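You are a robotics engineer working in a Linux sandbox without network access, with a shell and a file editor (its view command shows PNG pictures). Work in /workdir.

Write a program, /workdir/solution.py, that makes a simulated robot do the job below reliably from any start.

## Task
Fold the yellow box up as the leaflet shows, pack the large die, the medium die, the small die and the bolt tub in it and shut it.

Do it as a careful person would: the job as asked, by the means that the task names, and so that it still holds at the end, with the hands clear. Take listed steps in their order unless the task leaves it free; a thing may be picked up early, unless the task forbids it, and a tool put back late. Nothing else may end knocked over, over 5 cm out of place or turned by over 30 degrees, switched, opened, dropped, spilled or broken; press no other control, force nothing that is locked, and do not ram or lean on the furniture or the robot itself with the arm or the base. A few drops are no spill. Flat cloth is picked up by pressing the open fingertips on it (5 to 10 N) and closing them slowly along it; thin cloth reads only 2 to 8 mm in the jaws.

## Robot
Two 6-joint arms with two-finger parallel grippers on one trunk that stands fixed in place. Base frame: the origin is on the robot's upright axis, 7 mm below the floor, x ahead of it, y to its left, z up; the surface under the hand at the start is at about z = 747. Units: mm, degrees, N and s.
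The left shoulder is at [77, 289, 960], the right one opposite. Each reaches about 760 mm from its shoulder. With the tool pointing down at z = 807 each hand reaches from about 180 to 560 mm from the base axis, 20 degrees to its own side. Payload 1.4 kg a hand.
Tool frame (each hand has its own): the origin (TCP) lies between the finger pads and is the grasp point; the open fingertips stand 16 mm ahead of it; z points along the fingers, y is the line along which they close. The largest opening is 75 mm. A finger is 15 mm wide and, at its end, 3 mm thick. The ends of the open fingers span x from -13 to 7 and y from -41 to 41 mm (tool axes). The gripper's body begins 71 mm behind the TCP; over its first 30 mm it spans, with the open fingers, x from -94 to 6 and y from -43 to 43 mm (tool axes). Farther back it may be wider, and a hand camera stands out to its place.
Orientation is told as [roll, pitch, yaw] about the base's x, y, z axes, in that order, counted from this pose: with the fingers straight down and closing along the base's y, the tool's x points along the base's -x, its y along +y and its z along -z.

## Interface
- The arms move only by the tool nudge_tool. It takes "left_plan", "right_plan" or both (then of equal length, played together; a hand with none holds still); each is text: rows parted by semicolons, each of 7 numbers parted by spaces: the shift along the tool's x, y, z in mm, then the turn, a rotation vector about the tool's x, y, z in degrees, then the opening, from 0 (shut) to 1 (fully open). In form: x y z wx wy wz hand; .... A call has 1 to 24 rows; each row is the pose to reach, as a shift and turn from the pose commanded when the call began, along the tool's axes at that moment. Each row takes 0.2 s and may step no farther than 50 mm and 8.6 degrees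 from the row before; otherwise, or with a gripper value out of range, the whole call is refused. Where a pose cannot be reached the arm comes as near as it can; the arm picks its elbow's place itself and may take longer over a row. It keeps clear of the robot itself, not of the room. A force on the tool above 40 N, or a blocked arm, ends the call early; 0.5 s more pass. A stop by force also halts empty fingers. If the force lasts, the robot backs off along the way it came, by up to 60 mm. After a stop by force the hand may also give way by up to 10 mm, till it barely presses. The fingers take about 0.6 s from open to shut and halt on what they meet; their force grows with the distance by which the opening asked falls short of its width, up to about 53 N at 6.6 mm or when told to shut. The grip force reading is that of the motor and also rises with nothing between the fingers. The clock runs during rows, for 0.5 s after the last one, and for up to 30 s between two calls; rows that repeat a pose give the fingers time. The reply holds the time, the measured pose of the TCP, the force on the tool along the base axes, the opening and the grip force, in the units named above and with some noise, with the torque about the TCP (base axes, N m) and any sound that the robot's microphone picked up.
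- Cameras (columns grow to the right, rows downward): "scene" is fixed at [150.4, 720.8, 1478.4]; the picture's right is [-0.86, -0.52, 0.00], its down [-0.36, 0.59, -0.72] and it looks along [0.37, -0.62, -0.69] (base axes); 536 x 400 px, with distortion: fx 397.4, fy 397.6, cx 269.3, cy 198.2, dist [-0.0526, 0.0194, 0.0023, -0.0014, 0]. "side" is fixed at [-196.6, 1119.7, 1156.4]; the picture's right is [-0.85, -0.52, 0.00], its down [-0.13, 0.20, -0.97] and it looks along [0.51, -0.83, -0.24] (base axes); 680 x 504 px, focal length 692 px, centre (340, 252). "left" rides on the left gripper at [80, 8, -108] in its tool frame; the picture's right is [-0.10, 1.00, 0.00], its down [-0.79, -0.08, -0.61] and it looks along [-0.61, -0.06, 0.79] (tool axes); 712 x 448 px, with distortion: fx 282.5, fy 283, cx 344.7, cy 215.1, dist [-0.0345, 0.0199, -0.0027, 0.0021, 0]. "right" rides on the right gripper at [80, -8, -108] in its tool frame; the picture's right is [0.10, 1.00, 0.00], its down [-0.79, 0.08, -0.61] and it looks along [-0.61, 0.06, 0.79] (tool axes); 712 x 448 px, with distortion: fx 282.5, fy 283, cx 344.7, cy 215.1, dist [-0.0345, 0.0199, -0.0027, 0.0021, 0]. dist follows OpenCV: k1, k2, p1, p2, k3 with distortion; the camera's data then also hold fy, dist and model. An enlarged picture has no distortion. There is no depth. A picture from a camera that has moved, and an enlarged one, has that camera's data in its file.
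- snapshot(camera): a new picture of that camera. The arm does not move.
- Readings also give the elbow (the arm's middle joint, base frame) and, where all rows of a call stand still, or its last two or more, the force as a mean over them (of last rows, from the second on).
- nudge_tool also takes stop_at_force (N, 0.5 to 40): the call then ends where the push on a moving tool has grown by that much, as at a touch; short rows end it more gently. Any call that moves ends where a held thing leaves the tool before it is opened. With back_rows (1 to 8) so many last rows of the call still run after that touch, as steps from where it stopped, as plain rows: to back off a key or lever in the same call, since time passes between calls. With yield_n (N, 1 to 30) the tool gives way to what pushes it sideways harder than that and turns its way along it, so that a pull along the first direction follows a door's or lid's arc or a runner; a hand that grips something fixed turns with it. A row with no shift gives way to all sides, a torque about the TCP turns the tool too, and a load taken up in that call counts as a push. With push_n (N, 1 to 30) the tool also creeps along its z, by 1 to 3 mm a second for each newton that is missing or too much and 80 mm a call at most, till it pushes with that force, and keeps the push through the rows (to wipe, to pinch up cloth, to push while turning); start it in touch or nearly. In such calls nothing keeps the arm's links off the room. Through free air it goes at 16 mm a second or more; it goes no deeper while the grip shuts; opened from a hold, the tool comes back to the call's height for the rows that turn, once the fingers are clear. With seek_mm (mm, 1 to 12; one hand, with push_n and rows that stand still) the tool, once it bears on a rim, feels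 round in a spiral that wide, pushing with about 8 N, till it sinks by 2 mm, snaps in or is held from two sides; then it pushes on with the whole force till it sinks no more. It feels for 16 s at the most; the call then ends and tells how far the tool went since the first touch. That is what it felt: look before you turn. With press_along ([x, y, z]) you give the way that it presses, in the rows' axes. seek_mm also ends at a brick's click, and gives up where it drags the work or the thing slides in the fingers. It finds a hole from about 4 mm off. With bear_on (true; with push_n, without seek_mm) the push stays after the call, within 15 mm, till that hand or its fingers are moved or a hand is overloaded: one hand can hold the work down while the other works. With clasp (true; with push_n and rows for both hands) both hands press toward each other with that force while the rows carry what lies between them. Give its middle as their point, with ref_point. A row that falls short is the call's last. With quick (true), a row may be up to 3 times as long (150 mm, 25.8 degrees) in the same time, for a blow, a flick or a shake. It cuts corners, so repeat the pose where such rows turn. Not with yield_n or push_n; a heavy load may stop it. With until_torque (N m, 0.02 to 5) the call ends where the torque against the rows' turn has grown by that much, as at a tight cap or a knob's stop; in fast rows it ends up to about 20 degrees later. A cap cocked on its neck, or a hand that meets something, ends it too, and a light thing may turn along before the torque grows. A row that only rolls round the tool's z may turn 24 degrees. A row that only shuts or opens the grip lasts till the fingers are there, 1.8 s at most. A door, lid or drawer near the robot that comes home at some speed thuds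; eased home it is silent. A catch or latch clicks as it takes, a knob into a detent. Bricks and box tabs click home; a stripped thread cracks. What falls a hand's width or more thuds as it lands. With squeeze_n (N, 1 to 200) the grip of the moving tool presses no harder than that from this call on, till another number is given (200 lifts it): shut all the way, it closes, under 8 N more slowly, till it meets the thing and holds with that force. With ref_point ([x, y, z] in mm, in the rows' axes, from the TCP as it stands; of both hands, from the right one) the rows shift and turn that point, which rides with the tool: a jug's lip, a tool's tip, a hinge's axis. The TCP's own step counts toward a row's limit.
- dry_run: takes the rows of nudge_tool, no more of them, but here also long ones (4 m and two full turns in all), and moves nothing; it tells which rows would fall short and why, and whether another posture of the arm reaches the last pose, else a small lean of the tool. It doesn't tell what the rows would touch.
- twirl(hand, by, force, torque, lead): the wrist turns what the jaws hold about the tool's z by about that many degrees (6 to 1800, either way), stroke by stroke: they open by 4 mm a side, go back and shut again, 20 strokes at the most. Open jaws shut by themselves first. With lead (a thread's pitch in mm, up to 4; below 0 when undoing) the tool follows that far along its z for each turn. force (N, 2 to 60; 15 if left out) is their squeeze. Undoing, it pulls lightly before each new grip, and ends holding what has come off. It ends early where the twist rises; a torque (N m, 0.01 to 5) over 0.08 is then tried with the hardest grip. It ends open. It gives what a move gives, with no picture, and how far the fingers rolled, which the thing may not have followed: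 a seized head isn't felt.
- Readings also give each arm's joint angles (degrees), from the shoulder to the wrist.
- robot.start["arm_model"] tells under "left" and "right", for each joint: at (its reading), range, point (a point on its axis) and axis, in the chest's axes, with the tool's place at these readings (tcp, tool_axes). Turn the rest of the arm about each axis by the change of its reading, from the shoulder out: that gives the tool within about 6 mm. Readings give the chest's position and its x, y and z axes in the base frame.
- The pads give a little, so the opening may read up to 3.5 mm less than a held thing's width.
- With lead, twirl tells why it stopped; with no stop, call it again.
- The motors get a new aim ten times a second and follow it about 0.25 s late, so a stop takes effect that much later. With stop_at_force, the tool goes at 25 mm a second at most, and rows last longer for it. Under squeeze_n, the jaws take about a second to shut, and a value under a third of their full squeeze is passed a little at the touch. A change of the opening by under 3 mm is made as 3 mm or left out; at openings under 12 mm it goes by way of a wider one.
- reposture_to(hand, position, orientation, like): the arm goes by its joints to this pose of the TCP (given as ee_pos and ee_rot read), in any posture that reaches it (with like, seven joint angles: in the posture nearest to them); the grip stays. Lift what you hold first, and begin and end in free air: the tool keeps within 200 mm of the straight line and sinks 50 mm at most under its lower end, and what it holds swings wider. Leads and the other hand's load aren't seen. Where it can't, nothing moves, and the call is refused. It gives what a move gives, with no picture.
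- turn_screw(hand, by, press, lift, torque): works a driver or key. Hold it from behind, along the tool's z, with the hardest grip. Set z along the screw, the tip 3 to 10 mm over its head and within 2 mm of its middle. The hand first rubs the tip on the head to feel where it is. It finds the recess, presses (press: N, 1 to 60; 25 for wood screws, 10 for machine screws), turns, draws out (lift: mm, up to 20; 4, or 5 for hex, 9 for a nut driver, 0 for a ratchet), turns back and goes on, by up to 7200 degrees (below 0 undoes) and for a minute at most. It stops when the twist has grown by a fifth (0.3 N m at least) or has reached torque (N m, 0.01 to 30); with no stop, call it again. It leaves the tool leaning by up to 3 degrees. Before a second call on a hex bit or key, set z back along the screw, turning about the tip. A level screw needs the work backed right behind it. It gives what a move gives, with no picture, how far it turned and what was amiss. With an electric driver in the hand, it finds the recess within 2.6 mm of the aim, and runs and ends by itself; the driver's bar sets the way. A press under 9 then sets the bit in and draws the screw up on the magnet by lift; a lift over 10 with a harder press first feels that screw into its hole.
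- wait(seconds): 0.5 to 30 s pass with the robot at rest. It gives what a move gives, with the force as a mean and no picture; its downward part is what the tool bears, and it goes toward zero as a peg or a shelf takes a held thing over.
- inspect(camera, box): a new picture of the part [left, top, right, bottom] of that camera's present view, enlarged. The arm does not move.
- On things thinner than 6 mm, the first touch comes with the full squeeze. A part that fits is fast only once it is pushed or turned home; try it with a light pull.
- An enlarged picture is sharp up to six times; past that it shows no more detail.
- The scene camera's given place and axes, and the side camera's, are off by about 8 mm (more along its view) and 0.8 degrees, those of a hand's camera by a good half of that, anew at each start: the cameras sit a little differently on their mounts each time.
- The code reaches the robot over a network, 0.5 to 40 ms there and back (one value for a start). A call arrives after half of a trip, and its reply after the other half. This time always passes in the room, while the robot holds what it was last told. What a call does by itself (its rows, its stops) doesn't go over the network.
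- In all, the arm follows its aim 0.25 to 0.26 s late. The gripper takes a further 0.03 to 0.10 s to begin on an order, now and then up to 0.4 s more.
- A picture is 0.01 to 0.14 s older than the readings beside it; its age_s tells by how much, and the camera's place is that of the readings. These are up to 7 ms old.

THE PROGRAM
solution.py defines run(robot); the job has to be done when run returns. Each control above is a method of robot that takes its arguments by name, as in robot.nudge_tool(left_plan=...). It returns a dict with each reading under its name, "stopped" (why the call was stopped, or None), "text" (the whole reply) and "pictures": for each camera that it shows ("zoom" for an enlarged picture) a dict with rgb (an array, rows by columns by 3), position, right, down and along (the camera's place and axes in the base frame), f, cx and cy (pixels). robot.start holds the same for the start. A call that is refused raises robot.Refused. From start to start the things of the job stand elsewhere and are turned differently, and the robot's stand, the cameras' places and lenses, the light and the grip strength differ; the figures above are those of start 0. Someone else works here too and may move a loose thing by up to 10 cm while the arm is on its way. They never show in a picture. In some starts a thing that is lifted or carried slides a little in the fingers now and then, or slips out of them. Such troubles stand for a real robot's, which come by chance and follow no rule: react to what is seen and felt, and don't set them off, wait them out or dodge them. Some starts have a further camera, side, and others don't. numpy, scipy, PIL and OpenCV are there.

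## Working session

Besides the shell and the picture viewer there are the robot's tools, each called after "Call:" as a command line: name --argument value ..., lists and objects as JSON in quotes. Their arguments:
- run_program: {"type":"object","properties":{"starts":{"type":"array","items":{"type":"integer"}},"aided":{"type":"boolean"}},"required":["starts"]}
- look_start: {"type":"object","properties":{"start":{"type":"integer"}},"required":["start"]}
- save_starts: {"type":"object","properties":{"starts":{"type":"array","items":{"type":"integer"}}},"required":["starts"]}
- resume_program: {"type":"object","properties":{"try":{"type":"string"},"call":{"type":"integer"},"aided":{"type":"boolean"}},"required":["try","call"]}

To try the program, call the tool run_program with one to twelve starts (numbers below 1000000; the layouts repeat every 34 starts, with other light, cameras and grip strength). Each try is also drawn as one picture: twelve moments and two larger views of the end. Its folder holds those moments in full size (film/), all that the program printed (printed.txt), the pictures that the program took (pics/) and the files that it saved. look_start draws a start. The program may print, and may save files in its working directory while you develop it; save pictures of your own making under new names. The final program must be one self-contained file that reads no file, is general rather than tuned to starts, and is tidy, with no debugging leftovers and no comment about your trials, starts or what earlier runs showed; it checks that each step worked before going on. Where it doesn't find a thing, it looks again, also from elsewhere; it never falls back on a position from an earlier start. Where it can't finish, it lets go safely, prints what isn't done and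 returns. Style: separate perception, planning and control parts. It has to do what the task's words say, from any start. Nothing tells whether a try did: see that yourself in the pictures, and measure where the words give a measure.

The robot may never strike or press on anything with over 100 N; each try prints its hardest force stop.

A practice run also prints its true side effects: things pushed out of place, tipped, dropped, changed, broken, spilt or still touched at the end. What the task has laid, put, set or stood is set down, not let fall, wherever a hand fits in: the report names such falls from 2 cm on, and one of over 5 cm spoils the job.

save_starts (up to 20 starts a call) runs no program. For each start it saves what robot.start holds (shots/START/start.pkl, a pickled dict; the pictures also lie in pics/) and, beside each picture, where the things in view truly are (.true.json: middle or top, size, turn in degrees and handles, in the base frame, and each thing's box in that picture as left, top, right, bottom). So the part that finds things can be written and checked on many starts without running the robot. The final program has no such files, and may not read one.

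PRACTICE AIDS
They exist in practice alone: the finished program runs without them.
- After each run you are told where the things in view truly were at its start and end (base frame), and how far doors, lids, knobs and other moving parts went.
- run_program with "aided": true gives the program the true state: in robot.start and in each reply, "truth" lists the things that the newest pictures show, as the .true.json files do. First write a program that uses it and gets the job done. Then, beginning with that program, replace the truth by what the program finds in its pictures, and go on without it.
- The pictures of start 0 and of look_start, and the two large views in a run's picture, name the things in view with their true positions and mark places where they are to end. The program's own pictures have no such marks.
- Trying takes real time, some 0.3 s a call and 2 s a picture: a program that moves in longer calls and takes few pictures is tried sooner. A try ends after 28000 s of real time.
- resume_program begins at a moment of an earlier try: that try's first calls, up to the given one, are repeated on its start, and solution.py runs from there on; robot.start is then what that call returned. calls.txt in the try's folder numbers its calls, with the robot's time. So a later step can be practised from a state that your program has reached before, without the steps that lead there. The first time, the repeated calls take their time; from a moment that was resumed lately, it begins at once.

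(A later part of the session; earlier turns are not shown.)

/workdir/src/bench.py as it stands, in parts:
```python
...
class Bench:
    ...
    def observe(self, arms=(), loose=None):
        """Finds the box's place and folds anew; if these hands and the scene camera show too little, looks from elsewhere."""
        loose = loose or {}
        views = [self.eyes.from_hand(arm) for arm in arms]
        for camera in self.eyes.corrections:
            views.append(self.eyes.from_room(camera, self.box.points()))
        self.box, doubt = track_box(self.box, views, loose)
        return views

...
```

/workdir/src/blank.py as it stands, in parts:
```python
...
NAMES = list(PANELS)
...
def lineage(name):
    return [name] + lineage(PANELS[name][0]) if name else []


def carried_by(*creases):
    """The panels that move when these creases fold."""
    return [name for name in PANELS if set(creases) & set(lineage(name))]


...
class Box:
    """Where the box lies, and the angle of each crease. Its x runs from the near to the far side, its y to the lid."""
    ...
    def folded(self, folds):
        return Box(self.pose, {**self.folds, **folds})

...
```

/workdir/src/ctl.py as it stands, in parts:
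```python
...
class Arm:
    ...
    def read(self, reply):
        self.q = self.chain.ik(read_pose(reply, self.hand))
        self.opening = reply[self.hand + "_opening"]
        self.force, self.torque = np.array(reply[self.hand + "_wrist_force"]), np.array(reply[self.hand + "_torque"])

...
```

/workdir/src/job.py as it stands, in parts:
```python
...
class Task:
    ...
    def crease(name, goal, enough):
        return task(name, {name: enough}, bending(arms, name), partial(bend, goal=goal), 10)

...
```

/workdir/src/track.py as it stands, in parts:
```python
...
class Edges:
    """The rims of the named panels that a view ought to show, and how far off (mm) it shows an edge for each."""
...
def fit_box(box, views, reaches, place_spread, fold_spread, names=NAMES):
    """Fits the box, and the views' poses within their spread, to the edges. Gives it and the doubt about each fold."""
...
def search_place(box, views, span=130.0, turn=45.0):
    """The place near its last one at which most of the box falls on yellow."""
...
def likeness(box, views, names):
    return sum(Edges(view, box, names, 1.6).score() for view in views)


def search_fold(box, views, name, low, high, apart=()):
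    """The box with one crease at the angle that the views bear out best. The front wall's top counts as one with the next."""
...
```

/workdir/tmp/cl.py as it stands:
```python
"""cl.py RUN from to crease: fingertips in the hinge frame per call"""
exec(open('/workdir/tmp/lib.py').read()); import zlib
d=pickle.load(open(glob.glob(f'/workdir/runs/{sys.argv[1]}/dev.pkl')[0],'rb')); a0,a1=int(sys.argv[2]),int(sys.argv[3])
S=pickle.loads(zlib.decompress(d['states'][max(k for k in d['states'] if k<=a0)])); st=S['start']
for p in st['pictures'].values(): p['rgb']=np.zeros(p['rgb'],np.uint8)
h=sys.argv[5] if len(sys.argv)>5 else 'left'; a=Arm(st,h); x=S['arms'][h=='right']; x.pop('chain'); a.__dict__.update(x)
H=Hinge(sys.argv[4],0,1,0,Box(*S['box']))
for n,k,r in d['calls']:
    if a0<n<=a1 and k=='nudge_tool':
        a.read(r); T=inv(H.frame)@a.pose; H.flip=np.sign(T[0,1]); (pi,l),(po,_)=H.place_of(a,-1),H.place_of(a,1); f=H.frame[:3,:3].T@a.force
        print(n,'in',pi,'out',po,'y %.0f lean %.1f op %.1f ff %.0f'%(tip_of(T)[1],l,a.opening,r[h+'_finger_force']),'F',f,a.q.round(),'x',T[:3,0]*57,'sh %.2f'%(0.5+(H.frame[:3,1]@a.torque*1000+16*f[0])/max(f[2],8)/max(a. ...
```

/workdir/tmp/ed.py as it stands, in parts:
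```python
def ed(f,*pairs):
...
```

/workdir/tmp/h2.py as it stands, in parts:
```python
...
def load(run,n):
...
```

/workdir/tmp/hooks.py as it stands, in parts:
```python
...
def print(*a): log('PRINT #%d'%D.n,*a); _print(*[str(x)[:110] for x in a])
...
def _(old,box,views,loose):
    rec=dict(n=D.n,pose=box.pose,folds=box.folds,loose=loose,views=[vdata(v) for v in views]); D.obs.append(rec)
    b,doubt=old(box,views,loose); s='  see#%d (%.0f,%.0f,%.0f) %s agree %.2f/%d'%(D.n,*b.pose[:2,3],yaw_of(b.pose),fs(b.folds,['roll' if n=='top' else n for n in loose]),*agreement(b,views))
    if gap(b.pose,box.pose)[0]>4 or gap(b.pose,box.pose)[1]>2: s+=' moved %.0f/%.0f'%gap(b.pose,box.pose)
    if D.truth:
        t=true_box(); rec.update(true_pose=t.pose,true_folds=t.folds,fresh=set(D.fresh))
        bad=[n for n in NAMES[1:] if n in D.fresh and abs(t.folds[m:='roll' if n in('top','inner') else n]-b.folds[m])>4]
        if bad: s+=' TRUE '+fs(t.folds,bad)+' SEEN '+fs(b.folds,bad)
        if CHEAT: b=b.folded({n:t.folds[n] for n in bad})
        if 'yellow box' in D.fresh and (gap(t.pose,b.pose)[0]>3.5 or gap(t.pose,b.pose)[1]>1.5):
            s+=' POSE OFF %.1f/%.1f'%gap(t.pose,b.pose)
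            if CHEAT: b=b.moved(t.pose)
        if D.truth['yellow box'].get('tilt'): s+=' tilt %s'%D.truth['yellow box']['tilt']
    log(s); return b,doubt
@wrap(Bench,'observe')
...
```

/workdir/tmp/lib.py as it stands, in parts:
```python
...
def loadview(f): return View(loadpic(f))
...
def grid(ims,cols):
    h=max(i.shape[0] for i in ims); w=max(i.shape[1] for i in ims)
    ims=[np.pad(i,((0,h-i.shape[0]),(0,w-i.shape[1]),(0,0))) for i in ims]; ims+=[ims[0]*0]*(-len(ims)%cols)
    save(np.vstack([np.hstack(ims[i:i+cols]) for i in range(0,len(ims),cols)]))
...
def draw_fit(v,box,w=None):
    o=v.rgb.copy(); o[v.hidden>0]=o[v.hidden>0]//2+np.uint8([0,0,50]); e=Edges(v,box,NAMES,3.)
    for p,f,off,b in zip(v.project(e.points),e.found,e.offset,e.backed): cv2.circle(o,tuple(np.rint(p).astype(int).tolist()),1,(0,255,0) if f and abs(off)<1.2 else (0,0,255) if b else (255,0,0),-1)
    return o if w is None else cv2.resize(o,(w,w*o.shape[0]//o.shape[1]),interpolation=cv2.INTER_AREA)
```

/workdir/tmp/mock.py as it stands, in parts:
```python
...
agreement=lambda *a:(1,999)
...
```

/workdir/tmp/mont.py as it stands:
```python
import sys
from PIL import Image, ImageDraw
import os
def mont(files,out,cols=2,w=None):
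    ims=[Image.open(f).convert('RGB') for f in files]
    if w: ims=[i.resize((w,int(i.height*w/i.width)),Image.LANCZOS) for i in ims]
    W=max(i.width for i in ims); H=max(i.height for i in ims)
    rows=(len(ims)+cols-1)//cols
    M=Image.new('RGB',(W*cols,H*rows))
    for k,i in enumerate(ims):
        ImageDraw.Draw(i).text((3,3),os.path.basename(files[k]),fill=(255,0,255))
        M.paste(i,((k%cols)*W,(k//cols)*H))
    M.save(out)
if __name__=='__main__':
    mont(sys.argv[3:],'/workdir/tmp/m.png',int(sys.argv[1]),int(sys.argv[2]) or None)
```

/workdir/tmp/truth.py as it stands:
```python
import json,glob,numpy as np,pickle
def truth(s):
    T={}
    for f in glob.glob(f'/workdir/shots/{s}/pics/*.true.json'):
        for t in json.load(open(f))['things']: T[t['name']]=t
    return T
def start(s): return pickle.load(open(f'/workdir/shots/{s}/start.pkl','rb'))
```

```bash
cd /workdir && ls runs/109_start21/pics | grep png | sed -n '28,60p' | tr '\n' ' '; cat tmp/pv.py; python tmp/cl.py 109_start21 386 417 front right
```

```text
419_zoom.png 422_right.png 423_zoom.png 424_zoom.png 430_zoom.png 431_zoom.png 439_zoom.png 441_zoom.png 443_zoom.png 445_zoom.png 447_zoom.png 449_zoom.png 451_zoom.png 453_zoom.png 456_zoom.png 458_zoom.png 470_zoom.png 471_zoom.png 480_zoom.png 481_zoom.png 486_zoom.png 488_zoom.png 490_zoom.png 492_zoom.png 494_zoom.png 498_zoom.png 500_zoom.png 507_zoom.png 509_right.png 510_zoom.png 511_zoom.png """pv.py RUN cols width call...: montage of the pictures taken at or just after these calls"""
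import sys,glob,os; sys.path.insert(0,'/workdir/tmp')
from mont import mont
fs=[]; run=sys.argv[1]
for a in sys.argv[4:]:
    if ':' in a: run,a=a.split(':')
    P=sorted(glob.glob(f'/workdir/runs/{run}/pics/*.png'),key=lambda f:int(os.path.basename(f).split('_')[0]))
    fs.append(next(f for f in P if int(os.path.basename(f).split('_')[0])>=int(a)))
mont(fs,'/workdir/tmp/m.png',int(sys.argv[2]),int(sys.argv[3]))
387 in [81.8 50.9] out [141.   29.6] y -26 lean -19.7 op 62.9 ff 0 F [1.8 0.4 7.2] [ 36.  19. 130.  10.  78.  61.] x [ -0.2 -57.    0.3] sh -0.05
388 in [81.7 50.8] out [140.9  29.5] y -26 lean -19.7 op 62.9 ff 0 F [2.2 0.6 7.9] [ 36.  19. 130.  10.  78.  61.] x [ -0.2 -57.    0.3] sh -0.04
389 in [81.2 50.9] out [140.4  29.6] y -26 lean -19.8 op 62.9 ff 0 F [ 2.9  2.  10. ] [ 36.  19. 130.  10.  78.  61.] x [ -0.3 -57.    0.3] sh -0.12
390 in [80.7 50.9] out [139.9  29.5] y -25 lean -19.9 op 62.9 ff 0 F [ 3.7 -0.3 10. ] [ 36.  19. 130.   9.  78.  61.] x [ -0.4 -57.    0.2] sh -0.15
391 in [-29.8  56.4] out [33.  52.2] y -29 lean -3.8 op 62.9 ff 0 F [ 5.6 -2.4  4.4] [47. 45. 80. 48. 86. 71.] x [ -0.2 -57.    0.8] sh 1.12
393 in [-31.5  53.7] out [31.3 55. ] y -29 lean 1.2 op 62.9 ff 0 F [ 6.5 -1.3 10.3] [48. 50. 70. 57. 88. 71.] x [ -0.2 -57.    1.4] sh 1.21
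395 in [-32.7  50.9] out [19.2 51.1] y -29 lean 0.2 op 51.9 ff 0 F [ 5.8 -1.7 16.4] [48. 51. 69. 56. 88. 72.] x [ -0.3 -57.    1. ] sh 0.86
397 in [-32.6  48.5] out [19.3 49.1] y -29 lean 0.6 op 51.9 ff 0 F [ 7.8 -1.7 23. ] [48. 51. 69. 56. 88. 72.] x [ -0.2 -57.    1.1] sh 0.98
399 in [-30.9  44.1] out [21.  45.1] y -30 lean 1.1 op 51.9 ff 0 F [ 4.8  1.  26.5] [48. 52. 69. 56. 88. 72.] x [ -0.1 -57.    1.4] sh 0.86
401 in [-28.4  38.7] out [23.5 40.4] y -32 lean 1.9 op 51.9 ff 0 F [ 4.1 -0.  29.5] [48. 52. 69. 56. 88. 72.] x [ -0.1 -57.    1.8] sh 0.88
403 in [-31.7  46.6] out [-0.2 46.2] y -29 lean -0.6 op 31.5 ff 0 F [ 0.   2.5 18.8] [49. 52. 67. 55. 87. 72.] x [ -0.3 -57.    1.1] sh 0.57
405 in [-10.   54.8] out [-10.   54.8] y -24 lean -2.8 op 0.0 ff 45 F [-1.9 -0.4 14.8] [48. 48. 73. 52. 87. 70.] x [  0.6 -57.    0.6] sh -19.48
407 in [-7.7 44.5] out [-7.7 44.5] y -31 lean 0.2 op 0.0 ff 45 F [ 4.7 -0.5 29.1] [48. 52. 68. 56. 86. 71.] x [ -0.  -56.9   3. ] sh -1.38
408 in [-9.  43.6] out [-9.  43.6] y -30 lean 8.0 op 0.0 ff 45 F [ 5.1  0.1 32.4] [49. 62. 50. 72. 89. 72.] x [ -0.2 -56.9   2.7] sh -1.06
410 in [-18.1  72.8] out [11.4 72.5] y -27 lean -0.5 op 29.5 ff 0 F [ 0.5 -0.8 -0.7] [48. 48. 69. 58. 87. 71.] x [ -0.  -57.    1.5] sh 0.99
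412 in [-6.7 67.9] out [-6.7 67.9] y -28 lean -0.6 op 0.0 ff 45 F [ 0.5 -0.8  4.3] [48. 49. 69. 58. 87. 71.] x [  0.1 -57.    1.5] sh -13.39
413 in [-8.2 63.4] out [-8.2 63.4] y -28 lean -1.1 op 0.0 ff 45 F [ 0.9 -0.2  4.5] [48. 49. 70. 56. 87. 71.] x [  0.2 -57.    1.2] sh -6.78
414 in [-5.4 60.1] out [-5.4 60.1] y -29 lean -0.2 op 0.0 ff 44 F [ 8.3 -2.8  3.6] [48. 49. 70. 56. 88. 71.] x [  0.3 -57.    0.8] sh 25.57
415 in [-5.  59.9] out [-5.  59.9] y -28 lean 0.2 op 0.0 ff 44 F [ 8.5 -3.3  2.7] [48. 50. 69. 57. 88. 71.] x [  0.4 -57.    0.8] sh 29.96
416 in [-5.2 62. ] out [-5.2 62. ] y -25 lean -0.1 op 0.0 ff 45 F [ 0.  -1.2  0.1] [48. 49. 69. 57. 88. 71.] x [  0.1 -57.    0.4] sh 0.58
417 in [-14.1  50. ] out [-14.1  50. ] y -28 lean -2.2 op 0.0 ff 0 F [ 1.6 -1.2  3.2] [48. 50. 71. 53. 87. 71.] x [  0.3 -57.    1. ] sh 6.72
```

```bash
cd /workdir && python tmp/pv.py 109_start21 2 640 439 449
```

```text
(no output)
```

View /workdir/tmp/m.png

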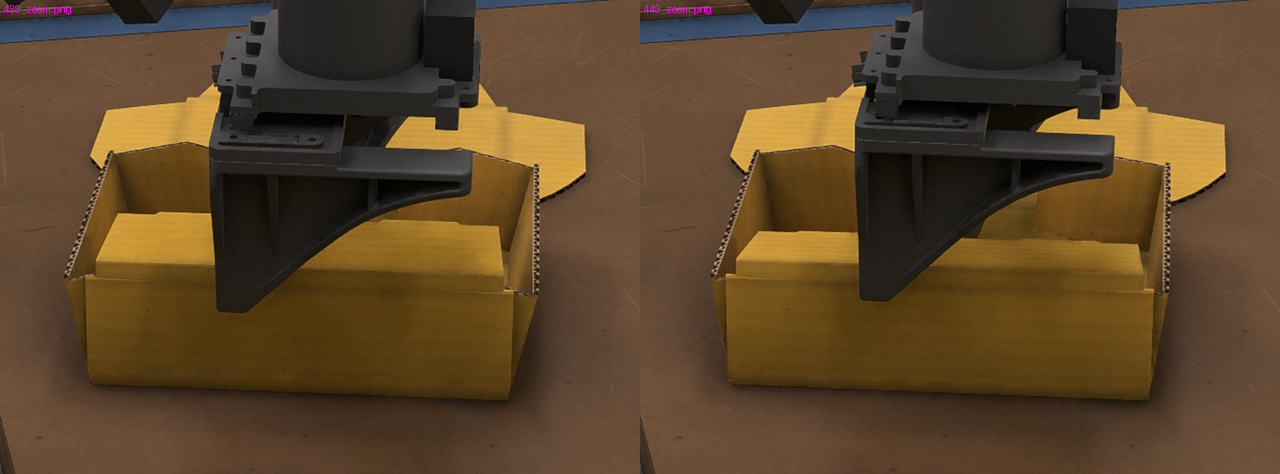

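```bash
cd /workdir
for r in 104_start21 104_start2 104_start7 104_start10; do echo $r; grep -A1 "_side" runs/$r/dev.txt | grep -v '^--' | paste - - | awk '{print $1,$3,$4,$5$6$7,$10}' | tr '\n' ';'; echo; done; python tmp/cl.py 104_start21 100 200 near_side left | awk '$0~/lean 3[0-9]/' | cut -c1-90
```

```text
104_start21
#59 near_side l (0,-1,10) ns=18;#77 near_side l (0,-1,10) ns=29;#88 near_side l (0,-1,10) ns=55;#99 near_side l (0,-1,10) ns=73;#109 near_side l (0,-1,10) ns=78;#120 far_side l (40,1,-10) fs=5;#136 far_side l (40,1,-10) fs=20;#150 far_side l (40,1,-10) fs=29;#162 far_side l (40,1,-10) fs=39;#175 far_side l (40,1,-10) fs=70;#188 far_side l (40,1,-10) in;
104_start2
#57 near_side r (-40,1,-10) ns=0;#72 near_side r (-40,1,-10) ns=1;#88 near_side r (-40,1,-10) ns=20;#104 near_side r (-40,1,-10) ns=31;#114 near_side r (-40,1,-10) ns=67;#123 near_side r (-40,1,-10) in;#135 far_side r (-40,-1,20) fs=18;#152 far_side r (-40,-1,20) fs=29;#161 far_side r (-40,-1,20) fs=64;#172 far_side r (-40,-1,20) fs=75;
104_start7
#57 near_side l (0,-1,20) ns=0;#74 near_side l (0,-1,20) ns=1;#91 near_side l (0,-1,20) ns=18;#106 near_side l (0,-1,20) ns=29;#117 near_side l (0,-1,20) ns=62;#128 near_side l (0,-1,20) ns=78;#139 far_side l (40,-1,-20) fs=4;#156 far_side l (40,-1,-20) fs=20;#171 far_side l (40,-1,-20) fs=31;#182 far_side l (40,-1,-20) fs=60;#195 far_side l (40,-1,-20) in;
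104_start10
#55 near_side l (40,-1,10) in;#74 near_side l (40,-1,10) ns=24;#88 near_side l (40,-1,10) ns=32;#99 near_side l (40,-1,10) ns=61;#110 near_side l (40,-1,10) in;#122 far_side l (40,1,-20) fs=6;#139 far_side l (40,1,-20) fs=22;#151 far_side l (40,1,-20) fs=31;#161 far_side l (40,1,-20) fs=59;#172 far_side l (40,1,-20) in;
105 in [-32.1   0.1] out [-15.3  12.8] y -2 lean 36.9 op 21.1 ff 3 F [ 1.9  1.1 23.4] [ 26
116 in [-44.5  -0.1] out [-21.8  17. ] y -2 lean 36.9 op 28.4 ff 2 F [ 1.1  2.  23.7] [ 26
```

```bash
cd /workdir && cat src/track.py; sed -n 62,127p src/blank.py; cat tmp/ed.py tmp/h2.py
```

```text
CARRIES = np.array([[crease in lineage(name) for crease in NAMES] for name in NAMES])
EDGE_CONTRAST = 20.0


def card_met(frames, eye, targets):
    """For rays from the eye through targets, how far (mm) past the target each panel is met; infinite where it isn't."""
    R, p = frames[:, :3, :3], frames[:, None, :3, 3]
    start, way = (eye - p) @ R, (targets - eye) @ R
    share = (CARD / 2 - start[..., 2]) / np.where(np.abs(way[..., 2]) < 1e-6, 1e-6, way[..., 2])
    met = panel_at(start[..., :2] + share[..., None] * way[..., :2]) == np.arange(len(frames))[:, None]
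    return np.where(met & (share > 0), (share - 1) * np.linalg.norm(targets - eye, axis=1), np.inf).T


class Edges:
    """The rims of the named panels that a view ought to show, and how far off (mm) it shows an edge for each."""

    def __init__(self, view, box, names, reach):
        frames, eye = np.array(list(box.panels.values())), view.pose[:3, 3]
        folds = np.abs([box.folds[name] for name in NAMES])
        chosen = np.isin(RIM_PANEL, [NAMES.index(name) for name in names])
        chosen &= (RIM_BEYOND < 0) | (folds[np.maximum(RIM_PANEL, RIM_BEYOND)] > 25)
        panel, cut = RIM_PANEL[chosen], RIM_BEYOND[chosen] < 0
        R = frames[panel, :3, :3]
        points, outward, face = turned(R, RIM_POINT[chosen]) + frames[panel, :3, 3], turned(R, RIM_NORMAL[chosen]), R[..., 2]
        sight = unit(eye - points)
        facing = (sight * face).sum(1)
        points = points + face * np.sign(facing)[:, None] * CARD / 2
        across = unit(np.cross(sight, np.cross(outward, face))) * np.sign(facing)[:, None]
        own = np.eye(len(NAMES), dtype=bool)[panel]
        covered = ((card_met(frames, eye, points) < 0) & ~own).any(1)
        backed = (np.isfinite(card_met(frames, eye, points + 2.5 * across)) & ~own).any(1)
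        shown = view.sees(points) & view.sees(points + 3 * across) & ~covered & (np.abs(facing) > 0.08) & (cut | ~backed)
        self.panel, self.points, self.across, self.backed = panel[shown], points[shown], across[shown], backed[shown]
        self.measure(view, reach)

    def measure(self, view, reach):
        pixels = view.project(self.points)
        per_mm = view.project(self.points + self.across) - pixels
        self.grain = np.maximum(1 / (np.linalg.norm(per_mm, axis=1) + 1e-6), 0.6)
        steps = np.linspace(-reach, reach, 2 * int(np.clip(2.5 * reach, 4, 30)) + 1)
        inner, outer = (sample(view.smooth, pixels[:, None] + per_mm[:, None] * (steps + s * self.grain[:, None])[..., None])
                        for s in (-1.3, 1.3))
        drop = yellowness(inner) - yellowness(outer)
        shading = 0.8 * np.abs(inner[..., 1] - outer[..., 1]) * (np.minimum(yellowness(inner), yellowness(outer)) > 35)
        contrast = np.where(self.backed[:, None], np.maximum(drop, shading), drop)
        k, rows = (contrast * (1 - 0.3 * (steps / reach) ** 2))[:, 1:-1].argmax(1) + 1, np.arange(len(pixels))
        a, b, c = (contrast[rows, k + i] for i in (-1, 0, 1))
        self.offset = steps[k] + (steps[1] - steps[0]) * np.clip(0.5 * (a - c) / np.minimum(a - 2 * b + c, -1e-6), -1, 1)
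        self.found = b > EDGE_CONTRAST
        self.strength = np.clip(b / EDGE_CONTRAST - 0.5, 0, 1)

    def score(self):
        """Rims that are shown count for this shape of the box, missing ones against it."""
        return (self.strength - np.where(self.backed, 0.3, 0.5)).sum()


def edge_rows(edges, box, view):
    """How the edges move with the box's shift and turn and its folds, and with the camera's turn and shift."""
    frames = box.panels
    axes = np.array([frames[name][:3, :3] @ [*PANELS[name][2], 0] for name in NAMES])
    pivots = np.array([apply(frames[name], [*PANELS[name][1], CARD / 2]) for name in NAMES])
    axes[0] = [0, 0, 1]
    turns = (np.cross(axes, edges.points[:, None] - pivots) * edges.across[:, None]).sum(-1) * CARRIES[edges.panel]
    camera = np.c_[np.radians(np.cross(edges.points - view.pose[:3, 3], edges.across)), edges.across]
    return np.c_[edges.across[:, :2], np.radians(turns)], -camera


def fit_box(box, views, reaches, place_spread, fold_spread, names=NAMES):
    """Fits the box, and the views' poses within their spread, to the edges. Gives it and the doubt about each fold."""
    spread = np.concatenate([np.array([1, 1, 0.3]) * place_spread, [fold_spread.get(name, 0.01) for name in NAMES[1:]]]
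                            + [view.spread for view in views])
    total, count = np.zeros(len(spread)), len(NAMES) + 2
    for reach in reaches:
        rows, offsets, grains = [], [], []
        for k, view in enumerate(views):
            edges = Edges(view, box, names, reach)
            row = np.zeros((len(edges.points), len(spread)))
            row[:, :count], row[:, count + 6 * k:count + 6 * k + 6] = edge_rows(edges, box, view)
            used = edges.found & ((reach < 5) | ~edges.backed)
            rows.append(row[used]), offsets.append(edges.offset[used]), grains.append(edges.grain[used])
        J, offset, grain = np.vstack(rows), np.concatenate(offsets), np.concatenate(grains)
        step = np.zeros(len(spread))
        for scale in (0.6, 0.3, 0.2, 0.2):
            weight = 1 / (1 + ((offset - J @ step) / (scale * reach + 0.2 * grain)) ** 2) / (2.5 * grain + 0.2 * reach) ** 2
            H = (J.T * weight) @ J + np.diag(spread ** -2.0)
            step = np.linalg.solve(H, (J.T * weight) @ offset - total / spread ** 2)
        total += step
        box = Box(level_pose(*(box.pose[:3, 3] + [*step[:2], 0]), yaw_of(box.pose) + step[2]),
                  {name: box.folds[name] + change for name, change in zip(NAMES[1:], step[3:])})
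        for view, change in zip(views, step[count:].reshape(-1, 6)):
            view.pose = pose(nudged(change)[:3, :3] @ view.pose[:3, :3], view.pose[:3, 3] + change[3:])
    return box, dict(zip(NAMES, np.sqrt(np.diag(np.linalg.inv(H)))[2:]))


def agreement(box, views, names=NAMES):
    """The share of the box's outline that the views show where it ought to be, and the number of such points."""
    edges = [Edges(view, box, names, 3.0) for view in views]
    good = np.concatenate([(e.found & (np.abs(e.offset) < 0.7 + 0.6 * e.grain))[~e.backed] for e in edges])
    return good.sum() / max(len(good), 1), good.sum()


def search_place(box, views, span=130.0, turn=45.0):
    """The place near its last one at which most of the box falls on yellow."""
    body = apply(inv(box.pose), box.points())[::17]
    shifts = np.array(list(product(np.linspace(-span, span, 27), np.linspace(-span, span, 27), [0]))) + box.pose[:3, 3]
    masks = [cv2.GaussianBlur((yellowness(view.smooth) > 45).astype(np.float32), (0, 0), 2) for view in views]
    best = (-np.inf, box)
    for yaw in yaw_of(box.pose) + np.linspace(-turn, turn, 19):
        points = body @ rot("z", yaw).T + shifts[:, None]
        score = sum(np.where(view.sees(points), sample(mask, view.project(points)), 0.75).sum(1) for view, mask in zip(views, masks))
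        if score.max() > best[0]:
            best = (score.max(), box.moved(level_pose(*shifts[score.argmax()], yaw)))
    return best[1]


def likeness(box, views, names):
    return sum(Edges(view, box, names, 1.6).score() for view in views)


def search_fold(box, views, name, low, high, apart=()):
    """The box with one crease at the angle that the views bear out best. The front wall's top counts as one with the next."""
    names = [panel for panel in carried_by(name) if panel not in apart]
    angles = np.arange(low, high + 1, 2.5)
    if name == "top":
        name, shapes = "roll", [{"top": share * angle, "inner": (1 - share) * angle} for angle in angles for share in (0.05, 0.3, 0.5, 0.8)]
    else:
        shapes = [{name: angle} for angle in angles]
    return max(map(box.folded, shapes), key=lambda b: likeness(b, views, names) - 0.05 * abs(b.folds[name] - box.folds[name]))


def track_box(box, views, loose):
    """Follows the box from its expected state; loose gives the range of each crease that may be far from that."""
    steady = [name for name in NAMES if name not in carried_by(*loose)]
    cameras, expected = [view.pose for view in views], box
    box = fit_box(box, views, (14, 9, 6, 4, 2.5), 15, {}, steady)[0]
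    if agreement(box, views, steady)[0] < 0.45:
        for view, camera in zip(views, cameras):
            view.pose = camera
        box = fit_box(search_place(expected, views), views, (14, 9, 6, 4, 2.5), 15, {}, steady)[0]
    for name, (low, high) in loose.items():
        later = [crease for crease in loose if name in lineage(crease)[1:]]
        box = search_fold(box, views, name, low, high, carried_by(*later))
    return fit_box(box, views, (4.5, 3, 2, 1.5), 3, {name: 15 if name in loose else 4 for name in NAMES})
    """Index of the panel at points of the flat blank; -1 beside it."""
    cells = np.clip(np.rint((points + [150, 190]) * 2), 0, [599, 999]).astype(int)
    return PANEL_MAP[cells[..., 1], cells[..., 0]].astype(int) - 1


def rims(step=3.5):
    """Points along the panels' rims: their panel, the panel beyond them, their place and their outward normal."""
    outlines = list(enumerate(np.array(panel[3]) for panel in PANELS.values())) + [(0, np.array(slot)) for slot in SLOTS]
    found = []
    for k, (index, outline) in enumerate(outlines):
        for a, b in zip(outline, np.roll(outline, -1, 0)):
            length = np.linalg.norm(b - a)
            normal = np.array([b[1] - a[1], a[0] - b[0]]) / length
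            for p in a + np.outer(np.arange(2, length - 1.9, step) / length, b - a) if length > 7 else []:
                found.append((index, panel_at(p + normal) if k < len(PANELS) else -1, [*p, CARD / 2], [*normal, 0]))
    return [np.array(column) for column in zip(*found)]


RIM_PANEL, RIM_BEYOND, RIM_POINT, RIM_NORMAL = rims()


def lineage(name):
    return [name] + lineage(PANELS[name][0]) if name else []


def carried_by(*creases):
    """The panels that move when these creases fold."""
    return [name for name in PANELS if set(creases) & set(lineage(name))]


def panel_points(step=6.0):
    """Points that cover each panel of the flat blank."""
    points = {}
    for name, (_, _, _, outline) in PANELS.items():
        outline = np.array(outline, np.float32)
        xs, ys = (np.linspace(a, b, int((b - a) / step) + 2) for a, b in zip(outline.min(0), outline.max(0)))
        points[name] = np.array([(x, y, CARD / 2) for x in xs for y in ys
                                 if cv2.pointPolygonTest(outline, (float(x), float(y)), True) > -1])
    return points


PANEL_POINTS = panel_points()


class Box:
    """Where the box lies, and the angle of each crease. Its x runs from the near to the far side, its y to the lid."""

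    def __init__(self, T, folds=None):
        self.pose, self.folds = T, {**dict.fromkeys(PANELS, 0.0), **(folds or {})}
        self.folds["roll"] = self.folds["top"] + self.folds["inner"]
        self.panels = {name: T @ P for name, P in panel_poses(self.folds).items()}

    def folded(self, folds):
        return Box(self.pose, {**self.folds, **folds})

    def moved(self, T):
        return Box(T, self.folds)

    def points(self, without=()):
        return np.vstack([apply(T, PANEL_POINTS[name]) for name, T in self.panels.items() if name not in without])

    def clearance(self, balls, without=()):
        """From balls to the parts of the box that stand up."""
        points = self.points(without)
        points = np.vstack([points[points[:, 2] > self.pose[2, 3] + 8], np.zeros(3)])
        return (np.minimum(cKDTree(points).query(balls[0], distance_upper_bound=120)[0], 120) - balls[1]).min(-1)
def ed(f,*pairs):
    p=f if '/' in f else f'/workdir/src/{f}.py'; s=open(p).read()
    for a,b in zip(pairs[::2],pairs[1::2]):
        if isinstance(a,tuple):
            i=s.index(a[0]); j=s.index(a[1],i) if a[1] else len(s); s=s[:i]+b+s[j:]
        else:
            assert s.count(a)==1,(f,a,s.count(a)); s=s.replace(a,b)
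    open(p,'w').write(s)
"""h2.py RUN call: loads a checkpoint as bench b (offline)"""
exec(open('/workdir/tmp/lib.py').read()); import zlib,time
def load(run,n):
    d=pickle.load(open(glob.glob(f'/workdir/runs/{run}/dev.pkl')[0],'rb')); S=pickle.loads(zlib.decompress(d['states'][n])); st=S['start']
    for p in st['pictures'].values(): p['rgb']=np.zeros(p['rgb'],np.uint8)
    b=Bench(type('R',(),dict(start=st)))
    for a,x in zip(b.rig.arms,S['arms']): x.pop('chain'); a.__dict__.update(x)
    b.room=Room(*S['room'][0]); b.room.items=[Item(n) for n in ITEM_PROFILES]
    for i,x in zip(b.room.items,S['room'][1]): i.place=x['place']
    b.box=Box(*S['box']); b.rests=S['rests']; b.eyes.corrections=S['corr']; return b,d
```

```bash
cd /workdir && cat tmp/lib.py | head -30; grep -l track_box tmp/*.py; cat tmp/d2.py | head -30; cat tmp/lg.py
```

```text
import json,pickle,glob,os,sys,time
from PIL import Image
for _f in open('/workdir/src/ORDER').read().split():
    exec(compile(open(f'/workdir/src/{_f}.py').read(),f'/workdir/src/{_f}.py','exec'))
sys.path.insert(0,'/workdir/tmp')
from truth import truth,start
from mont import mont
np.set_printoptions(precision=1,suppress=True,linewidth=200)
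def loadpic(f):
    d=json.load(open(f[:-4]+'.json')); d['rgb']=np.array(Image.open(f).convert('RGB')); return d
def loadview(f): return View(loadpic(f))
def save(a,f='/workdir/tmp/m.png'): Image.fromarray(a).save(f)
def grid(ims,cols):
    h=max(i.shape[0] for i in ims); w=max(i.shape[1] for i in ims)
    ims=[np.pad(i,((0,h-i.shape[0]),(0,w-i.shape[1]),(0,0))) for i in ims]; ims+=[ims[0]*0]*(-len(ims)%cols)
    save(np.vstack([np.hstack(ims[i:i+cols]) for i in range(0,len(ims),cols)]))
class Fake:
    def __init__(s,st): s.start=st
def draw_room(room,v,tag='',boxes=()):
    g=np.dstack([Room.CELLS,np.full(Room.CELLS.shape[:2],room.level)]); p=v.project(g)
    o=(sample(v.rgb,p)*v.inside(p)[...,None]).astype(np.uint8)
    o[room.heights>0]=o[room.heights>0]//2+np.uint8([120,0,0])
    o[(room.inset>0)&(room.inset<7)]=(0,255,255)
    for b in boxes:
        c=room.cells_of(apply(b.pose,RIM_POINT[RIM_BEYOND<0])[:,:2]); o[c]=(0,255,0)
    o=np.ascontiguousarray(o[::-1,::-1][10:,10:-30]); cv2.putText(o,str(tag),(3,18),0,.6,(255,255,0),2); return o
def draw_fit(v,box,w=None):
    o=v.rgb.copy(); o[v.hidden>0]=o[v.hidden>0]//2+np.uint8([0,0,50]); e=Edges(v,box,NAMES,3.)
    for p,f,off,b in zip(v.project(e.points),e.found,e.offset,e.backed): cv2.circle(o,tuple(np.rint(p).astype(int).tolist()),1,(0,255,0) if f and abs(off)<1.2 else (0,0,255) if b else (255,0,0),-1)
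    return o if w is None else cv2.resize(o,(w,w*o.shape[0]//o.shape[1]),interpolation=cv2.INTER_AREA)
tmp/hooks.py
tmp/mock.py
exec(open('/workdir/tmp/lib.py').read())
import collections
names=collections.Counter()
rows=[]
for s in range(34):
    T=truth(s); b=T['yellow box']; B=level_pose(*b['centre'],b['yaw'])
    for n in T:
        if not n.startswith('yellow'): names[n]+=1
    P=np.array([T[n]['centre'] for n in('large die','medium die','small die','bolt tub') if n in T])
    d=np.linalg.norm(P[:,None,:2]-P[:,:2],axis=-1)+np.eye(len(P))*999
    rows.append(np.r_[P.min(0)[:2],P.max(0)[:2],apply(inv(B),P).min(0)[:2],apply(inv(B),P).max(0)[:2],d.min(),len(P)])
rows=np.array(rows); print(names,rows.min(0),rows.max(0)); print({k:v for k,v in truth(3)['large die'].items()})
ims=[]
for s in (0,1,6,14,27,30):
    st=start(s); T=truth(s); P=np.array([T[n]['centre'] for n in('large die','medium die','small die','bolt tub') if n in T])
    for c in('scene','right'):
        v=View(st['pictures'][c]); p=v.project(P).mean(0); r=55 if c=='scene' else 200
        o=cv2.getRectSubPix(v.rgb,(int(2*r*1.3),2*r),tuple(np.clip(p,0,[v.width,v.height]).tolist())); ims.append(cv2.resize(o,(325,250),interpolation=cv2.INTER_CUBIC))
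grid(ims,4)
"""lg.py RUN [fromcall]: compact log"""
import sys,glob,re
for d in sorted(glob.glob(f'/workdir/runs/{sys.argv[1]}*')):
    out=[]; last=None; n0=int(sys.argv[2]) if len(sys.argv)>2 and sys.argv[2]!='v' else 0; on=not n0
    for l in open(d+'/dev.txt').read().splitlines():
        m=re.match(r'#(\d+) t=(\S+) (\w+) (\w)(.*)',l)
        if m and int(m[1])>=n0: on=True
        if not on or (not any('#' in o[:3] for o in out) and l.startswith(('   find','survey')) and not n0 and 'v' not in sys.argv) or 'left the tool' in l or l.startswith('mount') or 'frame off' in l: continue
        if m:
            if m[3] in('carry','drag'): out.append(f'\n#{m[1]} {m[3]} {m[4]}{m[5]}'); last=None
            elif m[3]!=last: out.append(f'\n#{m[1]} {m[3]} {m[4]}:'); last=m[3]
            continue
        m=re.match(r'\s+see#(\d+) \(.*?\) (.*?) ?agree (\S+)/(\d+)(.*)',l)
        if m:
            s=','.join(x.split('=')[1] for x in m[2].split()); e=m[5]
            if float(m[3])<.7: e=f' ag{m[3]}'+e
            t=re.search(r' TRUE (.*?) SEEN (.*?)( POSE.*| tilt.*|$)',e)
            if t:
                p=[(a,b.split('=')[1]) for a,b in zip(t[1].split(),t[2].split())]; p=[f'{a}(seen {b})' for a,b in p if abs(float(a.split('=')[1])-float(b))>6]
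                e=e.replace(t[0],''.join(' '+x for x in p)+t[3])
            if s or e: out.append(' '+s+(f' [#{m[1]}{e}]' if e else ''))
        else: out.append('\n'+l[:170]); last=None
    print('==',d.split('/')[-1],''.join(out))
```

```bash
cd /workdir && cat > tmp/tt.py <<'EOF'
"""tt.py RUNGLOB...: offline tracker test on recorded observations"""
exec(open('/workdir/tmp/lib.py').read()); import zlib
def views_of(run,rec,key='views'):
    P=sorted(glob.glob(run+'/pics/*.png'),key=lambda f:int(os.path.basename(f).split('_')[0])); P=[p for p in P if not os.path.basename(p).startswith('000')]
    d=DEV[run]; tot=max(v['number'] or 0 for o in d['obs'] for v in o.get('views',[]))+1
    out=[]
    for v in rec[key]:
        w=loadview(P[v['number']+OFF.get(run,0)]); w.pose=v['pose'].copy(); w.spread=v['spread']; w.hidden=np.frombuffer(zlib.decompress(v['hidden']),w.hidden.dtype).reshape(w.hidden.shape).copy(); out.append(w)
    return out
DEV={}; OFF={}
def records(run):
    DEV[run]=d=pickle.load(open(run+'/dev.pkl','rb')); R=[o for o in d['obs'] if 'true_folds' in o]
    for OFF[run] in range(8):
        try: [views_of(run,o) for o in R[:3]]; break
        except ValueError: pass
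    return R
if __name__=='__main__':
  for run in sorted(sum((glob.glob('/workdir/runs/'+a+'*') for a in sys.argv[1:]),[])):
    R=records(run); t0=time.time(); out=[]
    for o in R:
        b=track_box(Box(o['pose'],o['folds']),views_of(run,o),o['loose']); b=b[0] if isinstance(b,tuple) else b; t=o['true_folds']
        bad=[f'{n} {t[m]:.0f}/{b.folds[m]:.0f}' for n in NAMES[1:] if n!='top' and n in o['fresh'] and abs(t[m:='roll' if n=='inner' else n]-b.folds[m])>5]
        if bad: out.append(f"#{o['n']} "+' '.join(bad))
    print(run[14:],len(R),'%.1fs'%((time.time()-t0)/len(R)),'; '.join(out))
EOF
python tmp/tt.py 104 109 > tmp/o0.txt 2>&1 &
sleep 3; cat > tmp/e.py <<'EOF'
exec(open('tmp/ed.py').read())
ed('track','EDGE_CONTRAST = 20.0\n','''EDGE_CONTRAST = 20.0
FOLD_RANGES = ([{name: (-3, 112)} for name in ("near_side", "far_side")] + [{"front": (-3, 93), "top": (-5, 185)}]
               + [{name: (-30, 118)} for name in NAMES if name.endswith("ear")] + [{"back": (-3, 93), "lid": (-15, 100)}]
               + [{name: (-3, 112)} for name in ("near_wing", "far_wing", "flap")])
''','(0.05, 0.3, 0.5, 0.8)','(0.1, 0.5, 0.75, 0.97)',
('def track_box',None),'''def search_folds(box, views, loose):
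    """The box fitted to the views after a search through the range of each loose crease."""
    for name, (low, high) in loose.items():
        later = [crease for crease in loose if name in lineage(crease)[1:]]
        box = search_fold(box, views, name, low, high, carried_by(*later))
    return fit_box(box, views, (4.5, 3, 2, 1.5), 3, {name: 15 if name in loose else 4 for name in NAMES})[0]


def is_missing(box, views, name):
    """Whether the views lack much of the rim that they ought to show of a panel."""
    shown = np.concatenate([Edges(view, box, ["inner" if name == "top" else name], 1.6).strength for view in views])
    return shown.sum() <= 0.6 * len(shown)


def track_box(box, views, loose):
    """Follows the box from its expected state; loose gives the range of each crease that may be far from that."""
    steady = [name for name in NAMES if name not in carried_by(*loose)]
    cameras, expected = [view.pose for view in views], box
    box = fit_box(box, views, (14, 9, 6, 4, 2.5), 15, {}, steady)[0]
    if agreement(box, views, steady)[0] < 0.45:
        for view, camera in zip(views, cameras):
            view.pose = camera
        box = fit_box(search_place(expected, views), views, (14, 9, 6, 4, 2.5), 15, {}, steady)[0]
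    box = search_folds(box, views, loose)
    for ranges in FOLD_RANGES:
        if any(is_missing(box, views, name) for name in ranges):
            other = search_folds(box, [copy(view) for view in views], ranges)
            if likeness(other, views, NAMES) > likeness(box, views, NAMES) + SURPRISE:
                box = other
    return box
''','EDGE_CONTRAST = 20.0\n','EDGE_CONTRAST, SURPRISE = 20.0, 10.0\n')
ed('bench','self.box, doubt = track_box','self.box = track_box')
ed('tmp/hooks.py','b,doubt=old','b=old','return b,doubt','return b')
EOF
python tmp/e.py; grep -n track_box tmp/mock.py; python tmp/tt.py 104 109 > tmp/o1.txt 2>&1; wait; cat tmp/o0.txt tmp/o1.txt
```

```text
22:_tb=track_box
23:def track_box(b,v,l):
104_start10 33 0.5s 
104_start2 41 0.7s 
104_start21 30 0.5s 
104_start7 31 0.5s 
109_start21 14 0.3s #423 front 62/24 inner 91/47; #433 front 43/63; #462 front 58/30 inner 16/77 back 13/-1 near_side 76/91 near_front_ear 81/90 far_side 79/87 far_front_ear 83/90
104_start10 33 0.8s 
104_start2 41 0.7s 
104_start21 30 1.1s 
104_start7 31 0.4s 
109_start21 14 0.7s #423 front 62/27 inner 91/40; #433 front 43/35; #462 front 58/32 inner 16/181 back 13/-1 near_side 76/86 near_front_ear 81/90 far_front_ear 83/8
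```

```bash
cd /workdir && sed -n 22,27p tmp/mock.py; (python tmp/tt.py 101 103 > tmp/o1.txt 2>&1 &) ; grep -c TRUE runs/10[13]*/dev.txt; cat > tmp/tv.py <<'EOF'
"""tv.py FULLRUN n [true]: draws the fit"""
__name__='x'; exec(open('/workdir/tmp/tt.py').read())
run='/workdir/runs/'+sys.argv[1]; o=[o for o in records(run) if o['n']==int(sys.argv[2])][0]; V=views_of(run,o)
b=track_box(Box(o['pose'],o['folds']),V,o['loose']); t=b.folded({n:o['true_folds'][n] for n in NAMES if n in o['fresh']})
print('like',likeness(b,V,NAMES),likeness(t,V,NAMES),{n:(round(b.folds[n]),round(t.folds[n])) for n in NAMES if abs(b.folds[n]-t.folds[n])>3})
grid([draw_fit(v,t if len(sys.argv)>3 else b,600) for v in V],2)
EOF
python tmp/tv.py 109_start21 423 true; sleep 200; cat tmp/o1.txt
```

```text
_tb=track_box
def track_box(b,v,l):
    if len(D.obs)<3: _tb(b,v,l)
    return b,dict.fromkeys(NAMES,0)
agreement=lambda *a:(1,999)
calibrate_mount=lambda *a:True
runs/101_start10/dev.txt:1
runs/101_start21/dev.txt:0
runs/101_start26/dev.txt:1
runs/103_start10/dev.txt:0
runs/103_start2/dev.txt:11
runs/103_start21/dev.txt:2
runs/103_start7/dev.txt:0
like 270.0109189867974 267.95792878866195 {'front': (27, 62), 'top': (19, 5), 'inner': (21, 86)}
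Traceback (most recent call last):
  File "/workdir/tmp/tt.py", line 22, in <module>
    bad=[f'{n} {t[m]:.0f}/{b.folds[m]:.0f}' for n in NAMES[1:] if n!='top' and n in o['fresh'] and abs(t[m:='roll' if n=='inner' else n]-b.folds[m])>5]
                                                                                                       ~^^^^^^^^^^^^^^^^^^^^^^^^^^^^^^^^
KeyError: 'roll'
```

View /workdir/tmp/m.png

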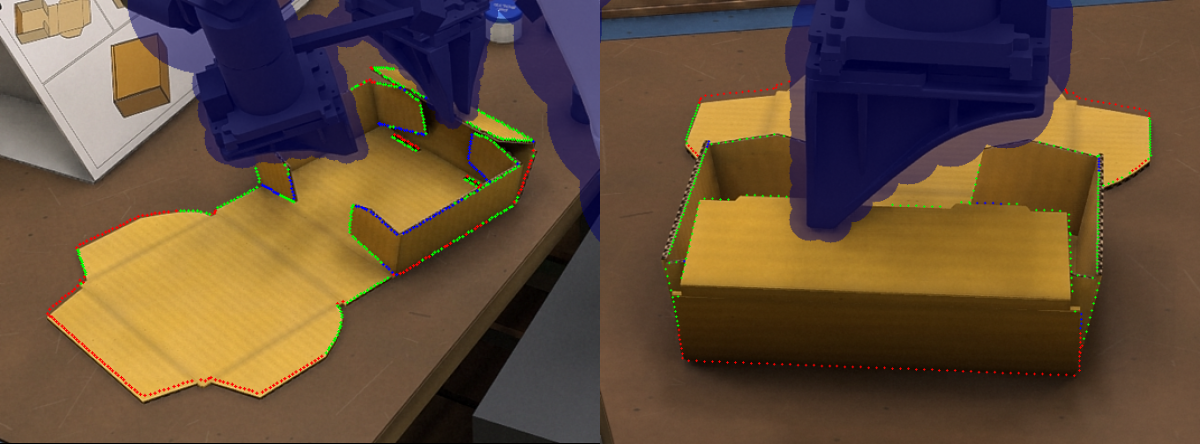

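```bash
cd /workdir && sed -i 's/    return b,dict.fromkeys(NAMES,0)/    return b\nis_missing=lambda *a:False/' tmp/mock.py && python - <<'EOF'
exec(open('/workdir/tmp/ed.py').read())
ed('/workdir/tmp/tt.py',"b=track_box(Box(o['pose'],o['folds']),views_of(run,o),o['loose']); b=b[0] if isinstance(b,tuple) else b; t=o['true_folds']",
"""V=views_of(run,o); b=track_box(Box(o['pose'],o['folds']),V:=V[:len(V)-NOSIDE],o['loose']); t=Box(b.pose,o['true_folds']).folds
        if m:=[n for n in o['loose'] if is_missing(b,V,n)]: out.append(f"#{o['n']} MISSING {m}")""","DEV={}; OFF={}","DEV={}; OFF={}; NOSIDE=int(os.environ.get('NOSIDE',0))")
ed('track','return shown.sum() <= 0.6 * len(shown)','return shown.sum() < max(0.6 * len(shown), 10)')
EOF
(NOSIDE=1 python tmp/tt.py 101 103 104 109 > tmp/o0.txt 2>&1 &); python tmp/tt.py 101 103 104 109; sleep 5; cat tmp/o0.txt
```

```text
101_start10 35 0.6s #464 MISSING ['front', 'inner']; #464 front 54/66 inner 52/163
101_start21 28 1.2s #97 MISSING ['near_side']; #108 MISSING ['near_side']; #119 MISSING ['near_side']; #219 far_front_ear -1/112
101_start26 30 0.7s #414 MISSING ['front']
103_start10 27 0.6s 
103_start2 39 0.6s #326 near_front_ear 76/84; #345 near_front_ear 69/74; #375 near_front_ear -6/3; #395 near_front_ear 18/-7; #443 near_side 78/92 near_front_ear 81/90 far_side 80/86; #451 front 51/13; #481 near_side 73/90 near_front_ear 53/93; #519 near_side 74/90 near_front_ear 47/93 far_side 80/86 far_front_ear 85/92
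103_start21 32 1.0s #98 MISSING ['near_side']; #109 MISSING ['near_side']; #119 MISSING ['near_side']; #223 near_front_ear 86/92
103_start7 32 0.6s 
104_start10 33 0.6s 
104_start2 41 0.6s 
104_start21 30 1.2s #109 MISSING ['near_side']; #120 MISSING ['near_side']; #304 MISSING ['far_front_ear']
104_start7 31 0.5s 
109_start21 14 0.9s #423 front 62/27 inner 91/40; #433 front 43/35; #462 MISSING ['front', 'top']; #462 front 58/32 inner 16/181 back 13/-1 near_side 76/86 near_front_ear 81/90 far_front_ear 83/8
```

```bash
cd /workdir && sleep 20; cat tmp/o0.txt; python tmp/tv.py 101_start21 219 true
```

```text
101_start10 35 0.9s #228 MISSING ['near_front_ear']; #464 MISSING ['inner']; #464 front 54/68 inner 52/163
101_start21 28 1.0s #189 near_side 79/63; #275 MISSING ['far_front_ear']
101_start26 30 0.8s #233 inner 0/5; #381 front 0/6 inner 22/174; #414 front 54/49 inner 89/160 near_front_ear 90/106
103_start10 27 0.8s 
103_start2 39 0.9s #293 MISSING ['far_front_ear']; #326 near_front_ear 76/84; #345 near_front_ear 69/75; #367 far_back_ear 67/84; #375 near_front_ear -6/70; #395 near_front_ear 18/-7; #443 near_side 78/88 near_front_ear 81/91 far_side 80/87 far_front_ear 85/80; #519 near_side 74/84 near_front_ear 47/92 far_side 80/86 far_front_ear 85/92
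103_start21 32 1.0s #185 near_side 78/65; #267 MISSING ['far_front_ear']
103_start7 32 0.5s 
104_start10 33 0.7s #284 MISSING ['far_front_ear']
104_start2 41 0.9s #303 MISSING ['far_front_ear']
104_start21 30 0.9s #207 near_side 78/65; #286 MISSING ['far_front_ear']; #304 MISSING ['far_front_ear']
104_start7 31 0.6s #233 near_side 76/95
109_start21 14 0.7s #423 front 62/24 inner 91/47; #462 MISSING ['front', 'top']; #462 front 58/88 inner 16/50 back 13/-3 near_side 76/89 near_front_ear 81/91 near_back_ear 90/95 far_side 79/86 far_front_ear 83/90
like 335.6956896543503 320.2262022137642 {'far_front_ear': (112, -1)}
```

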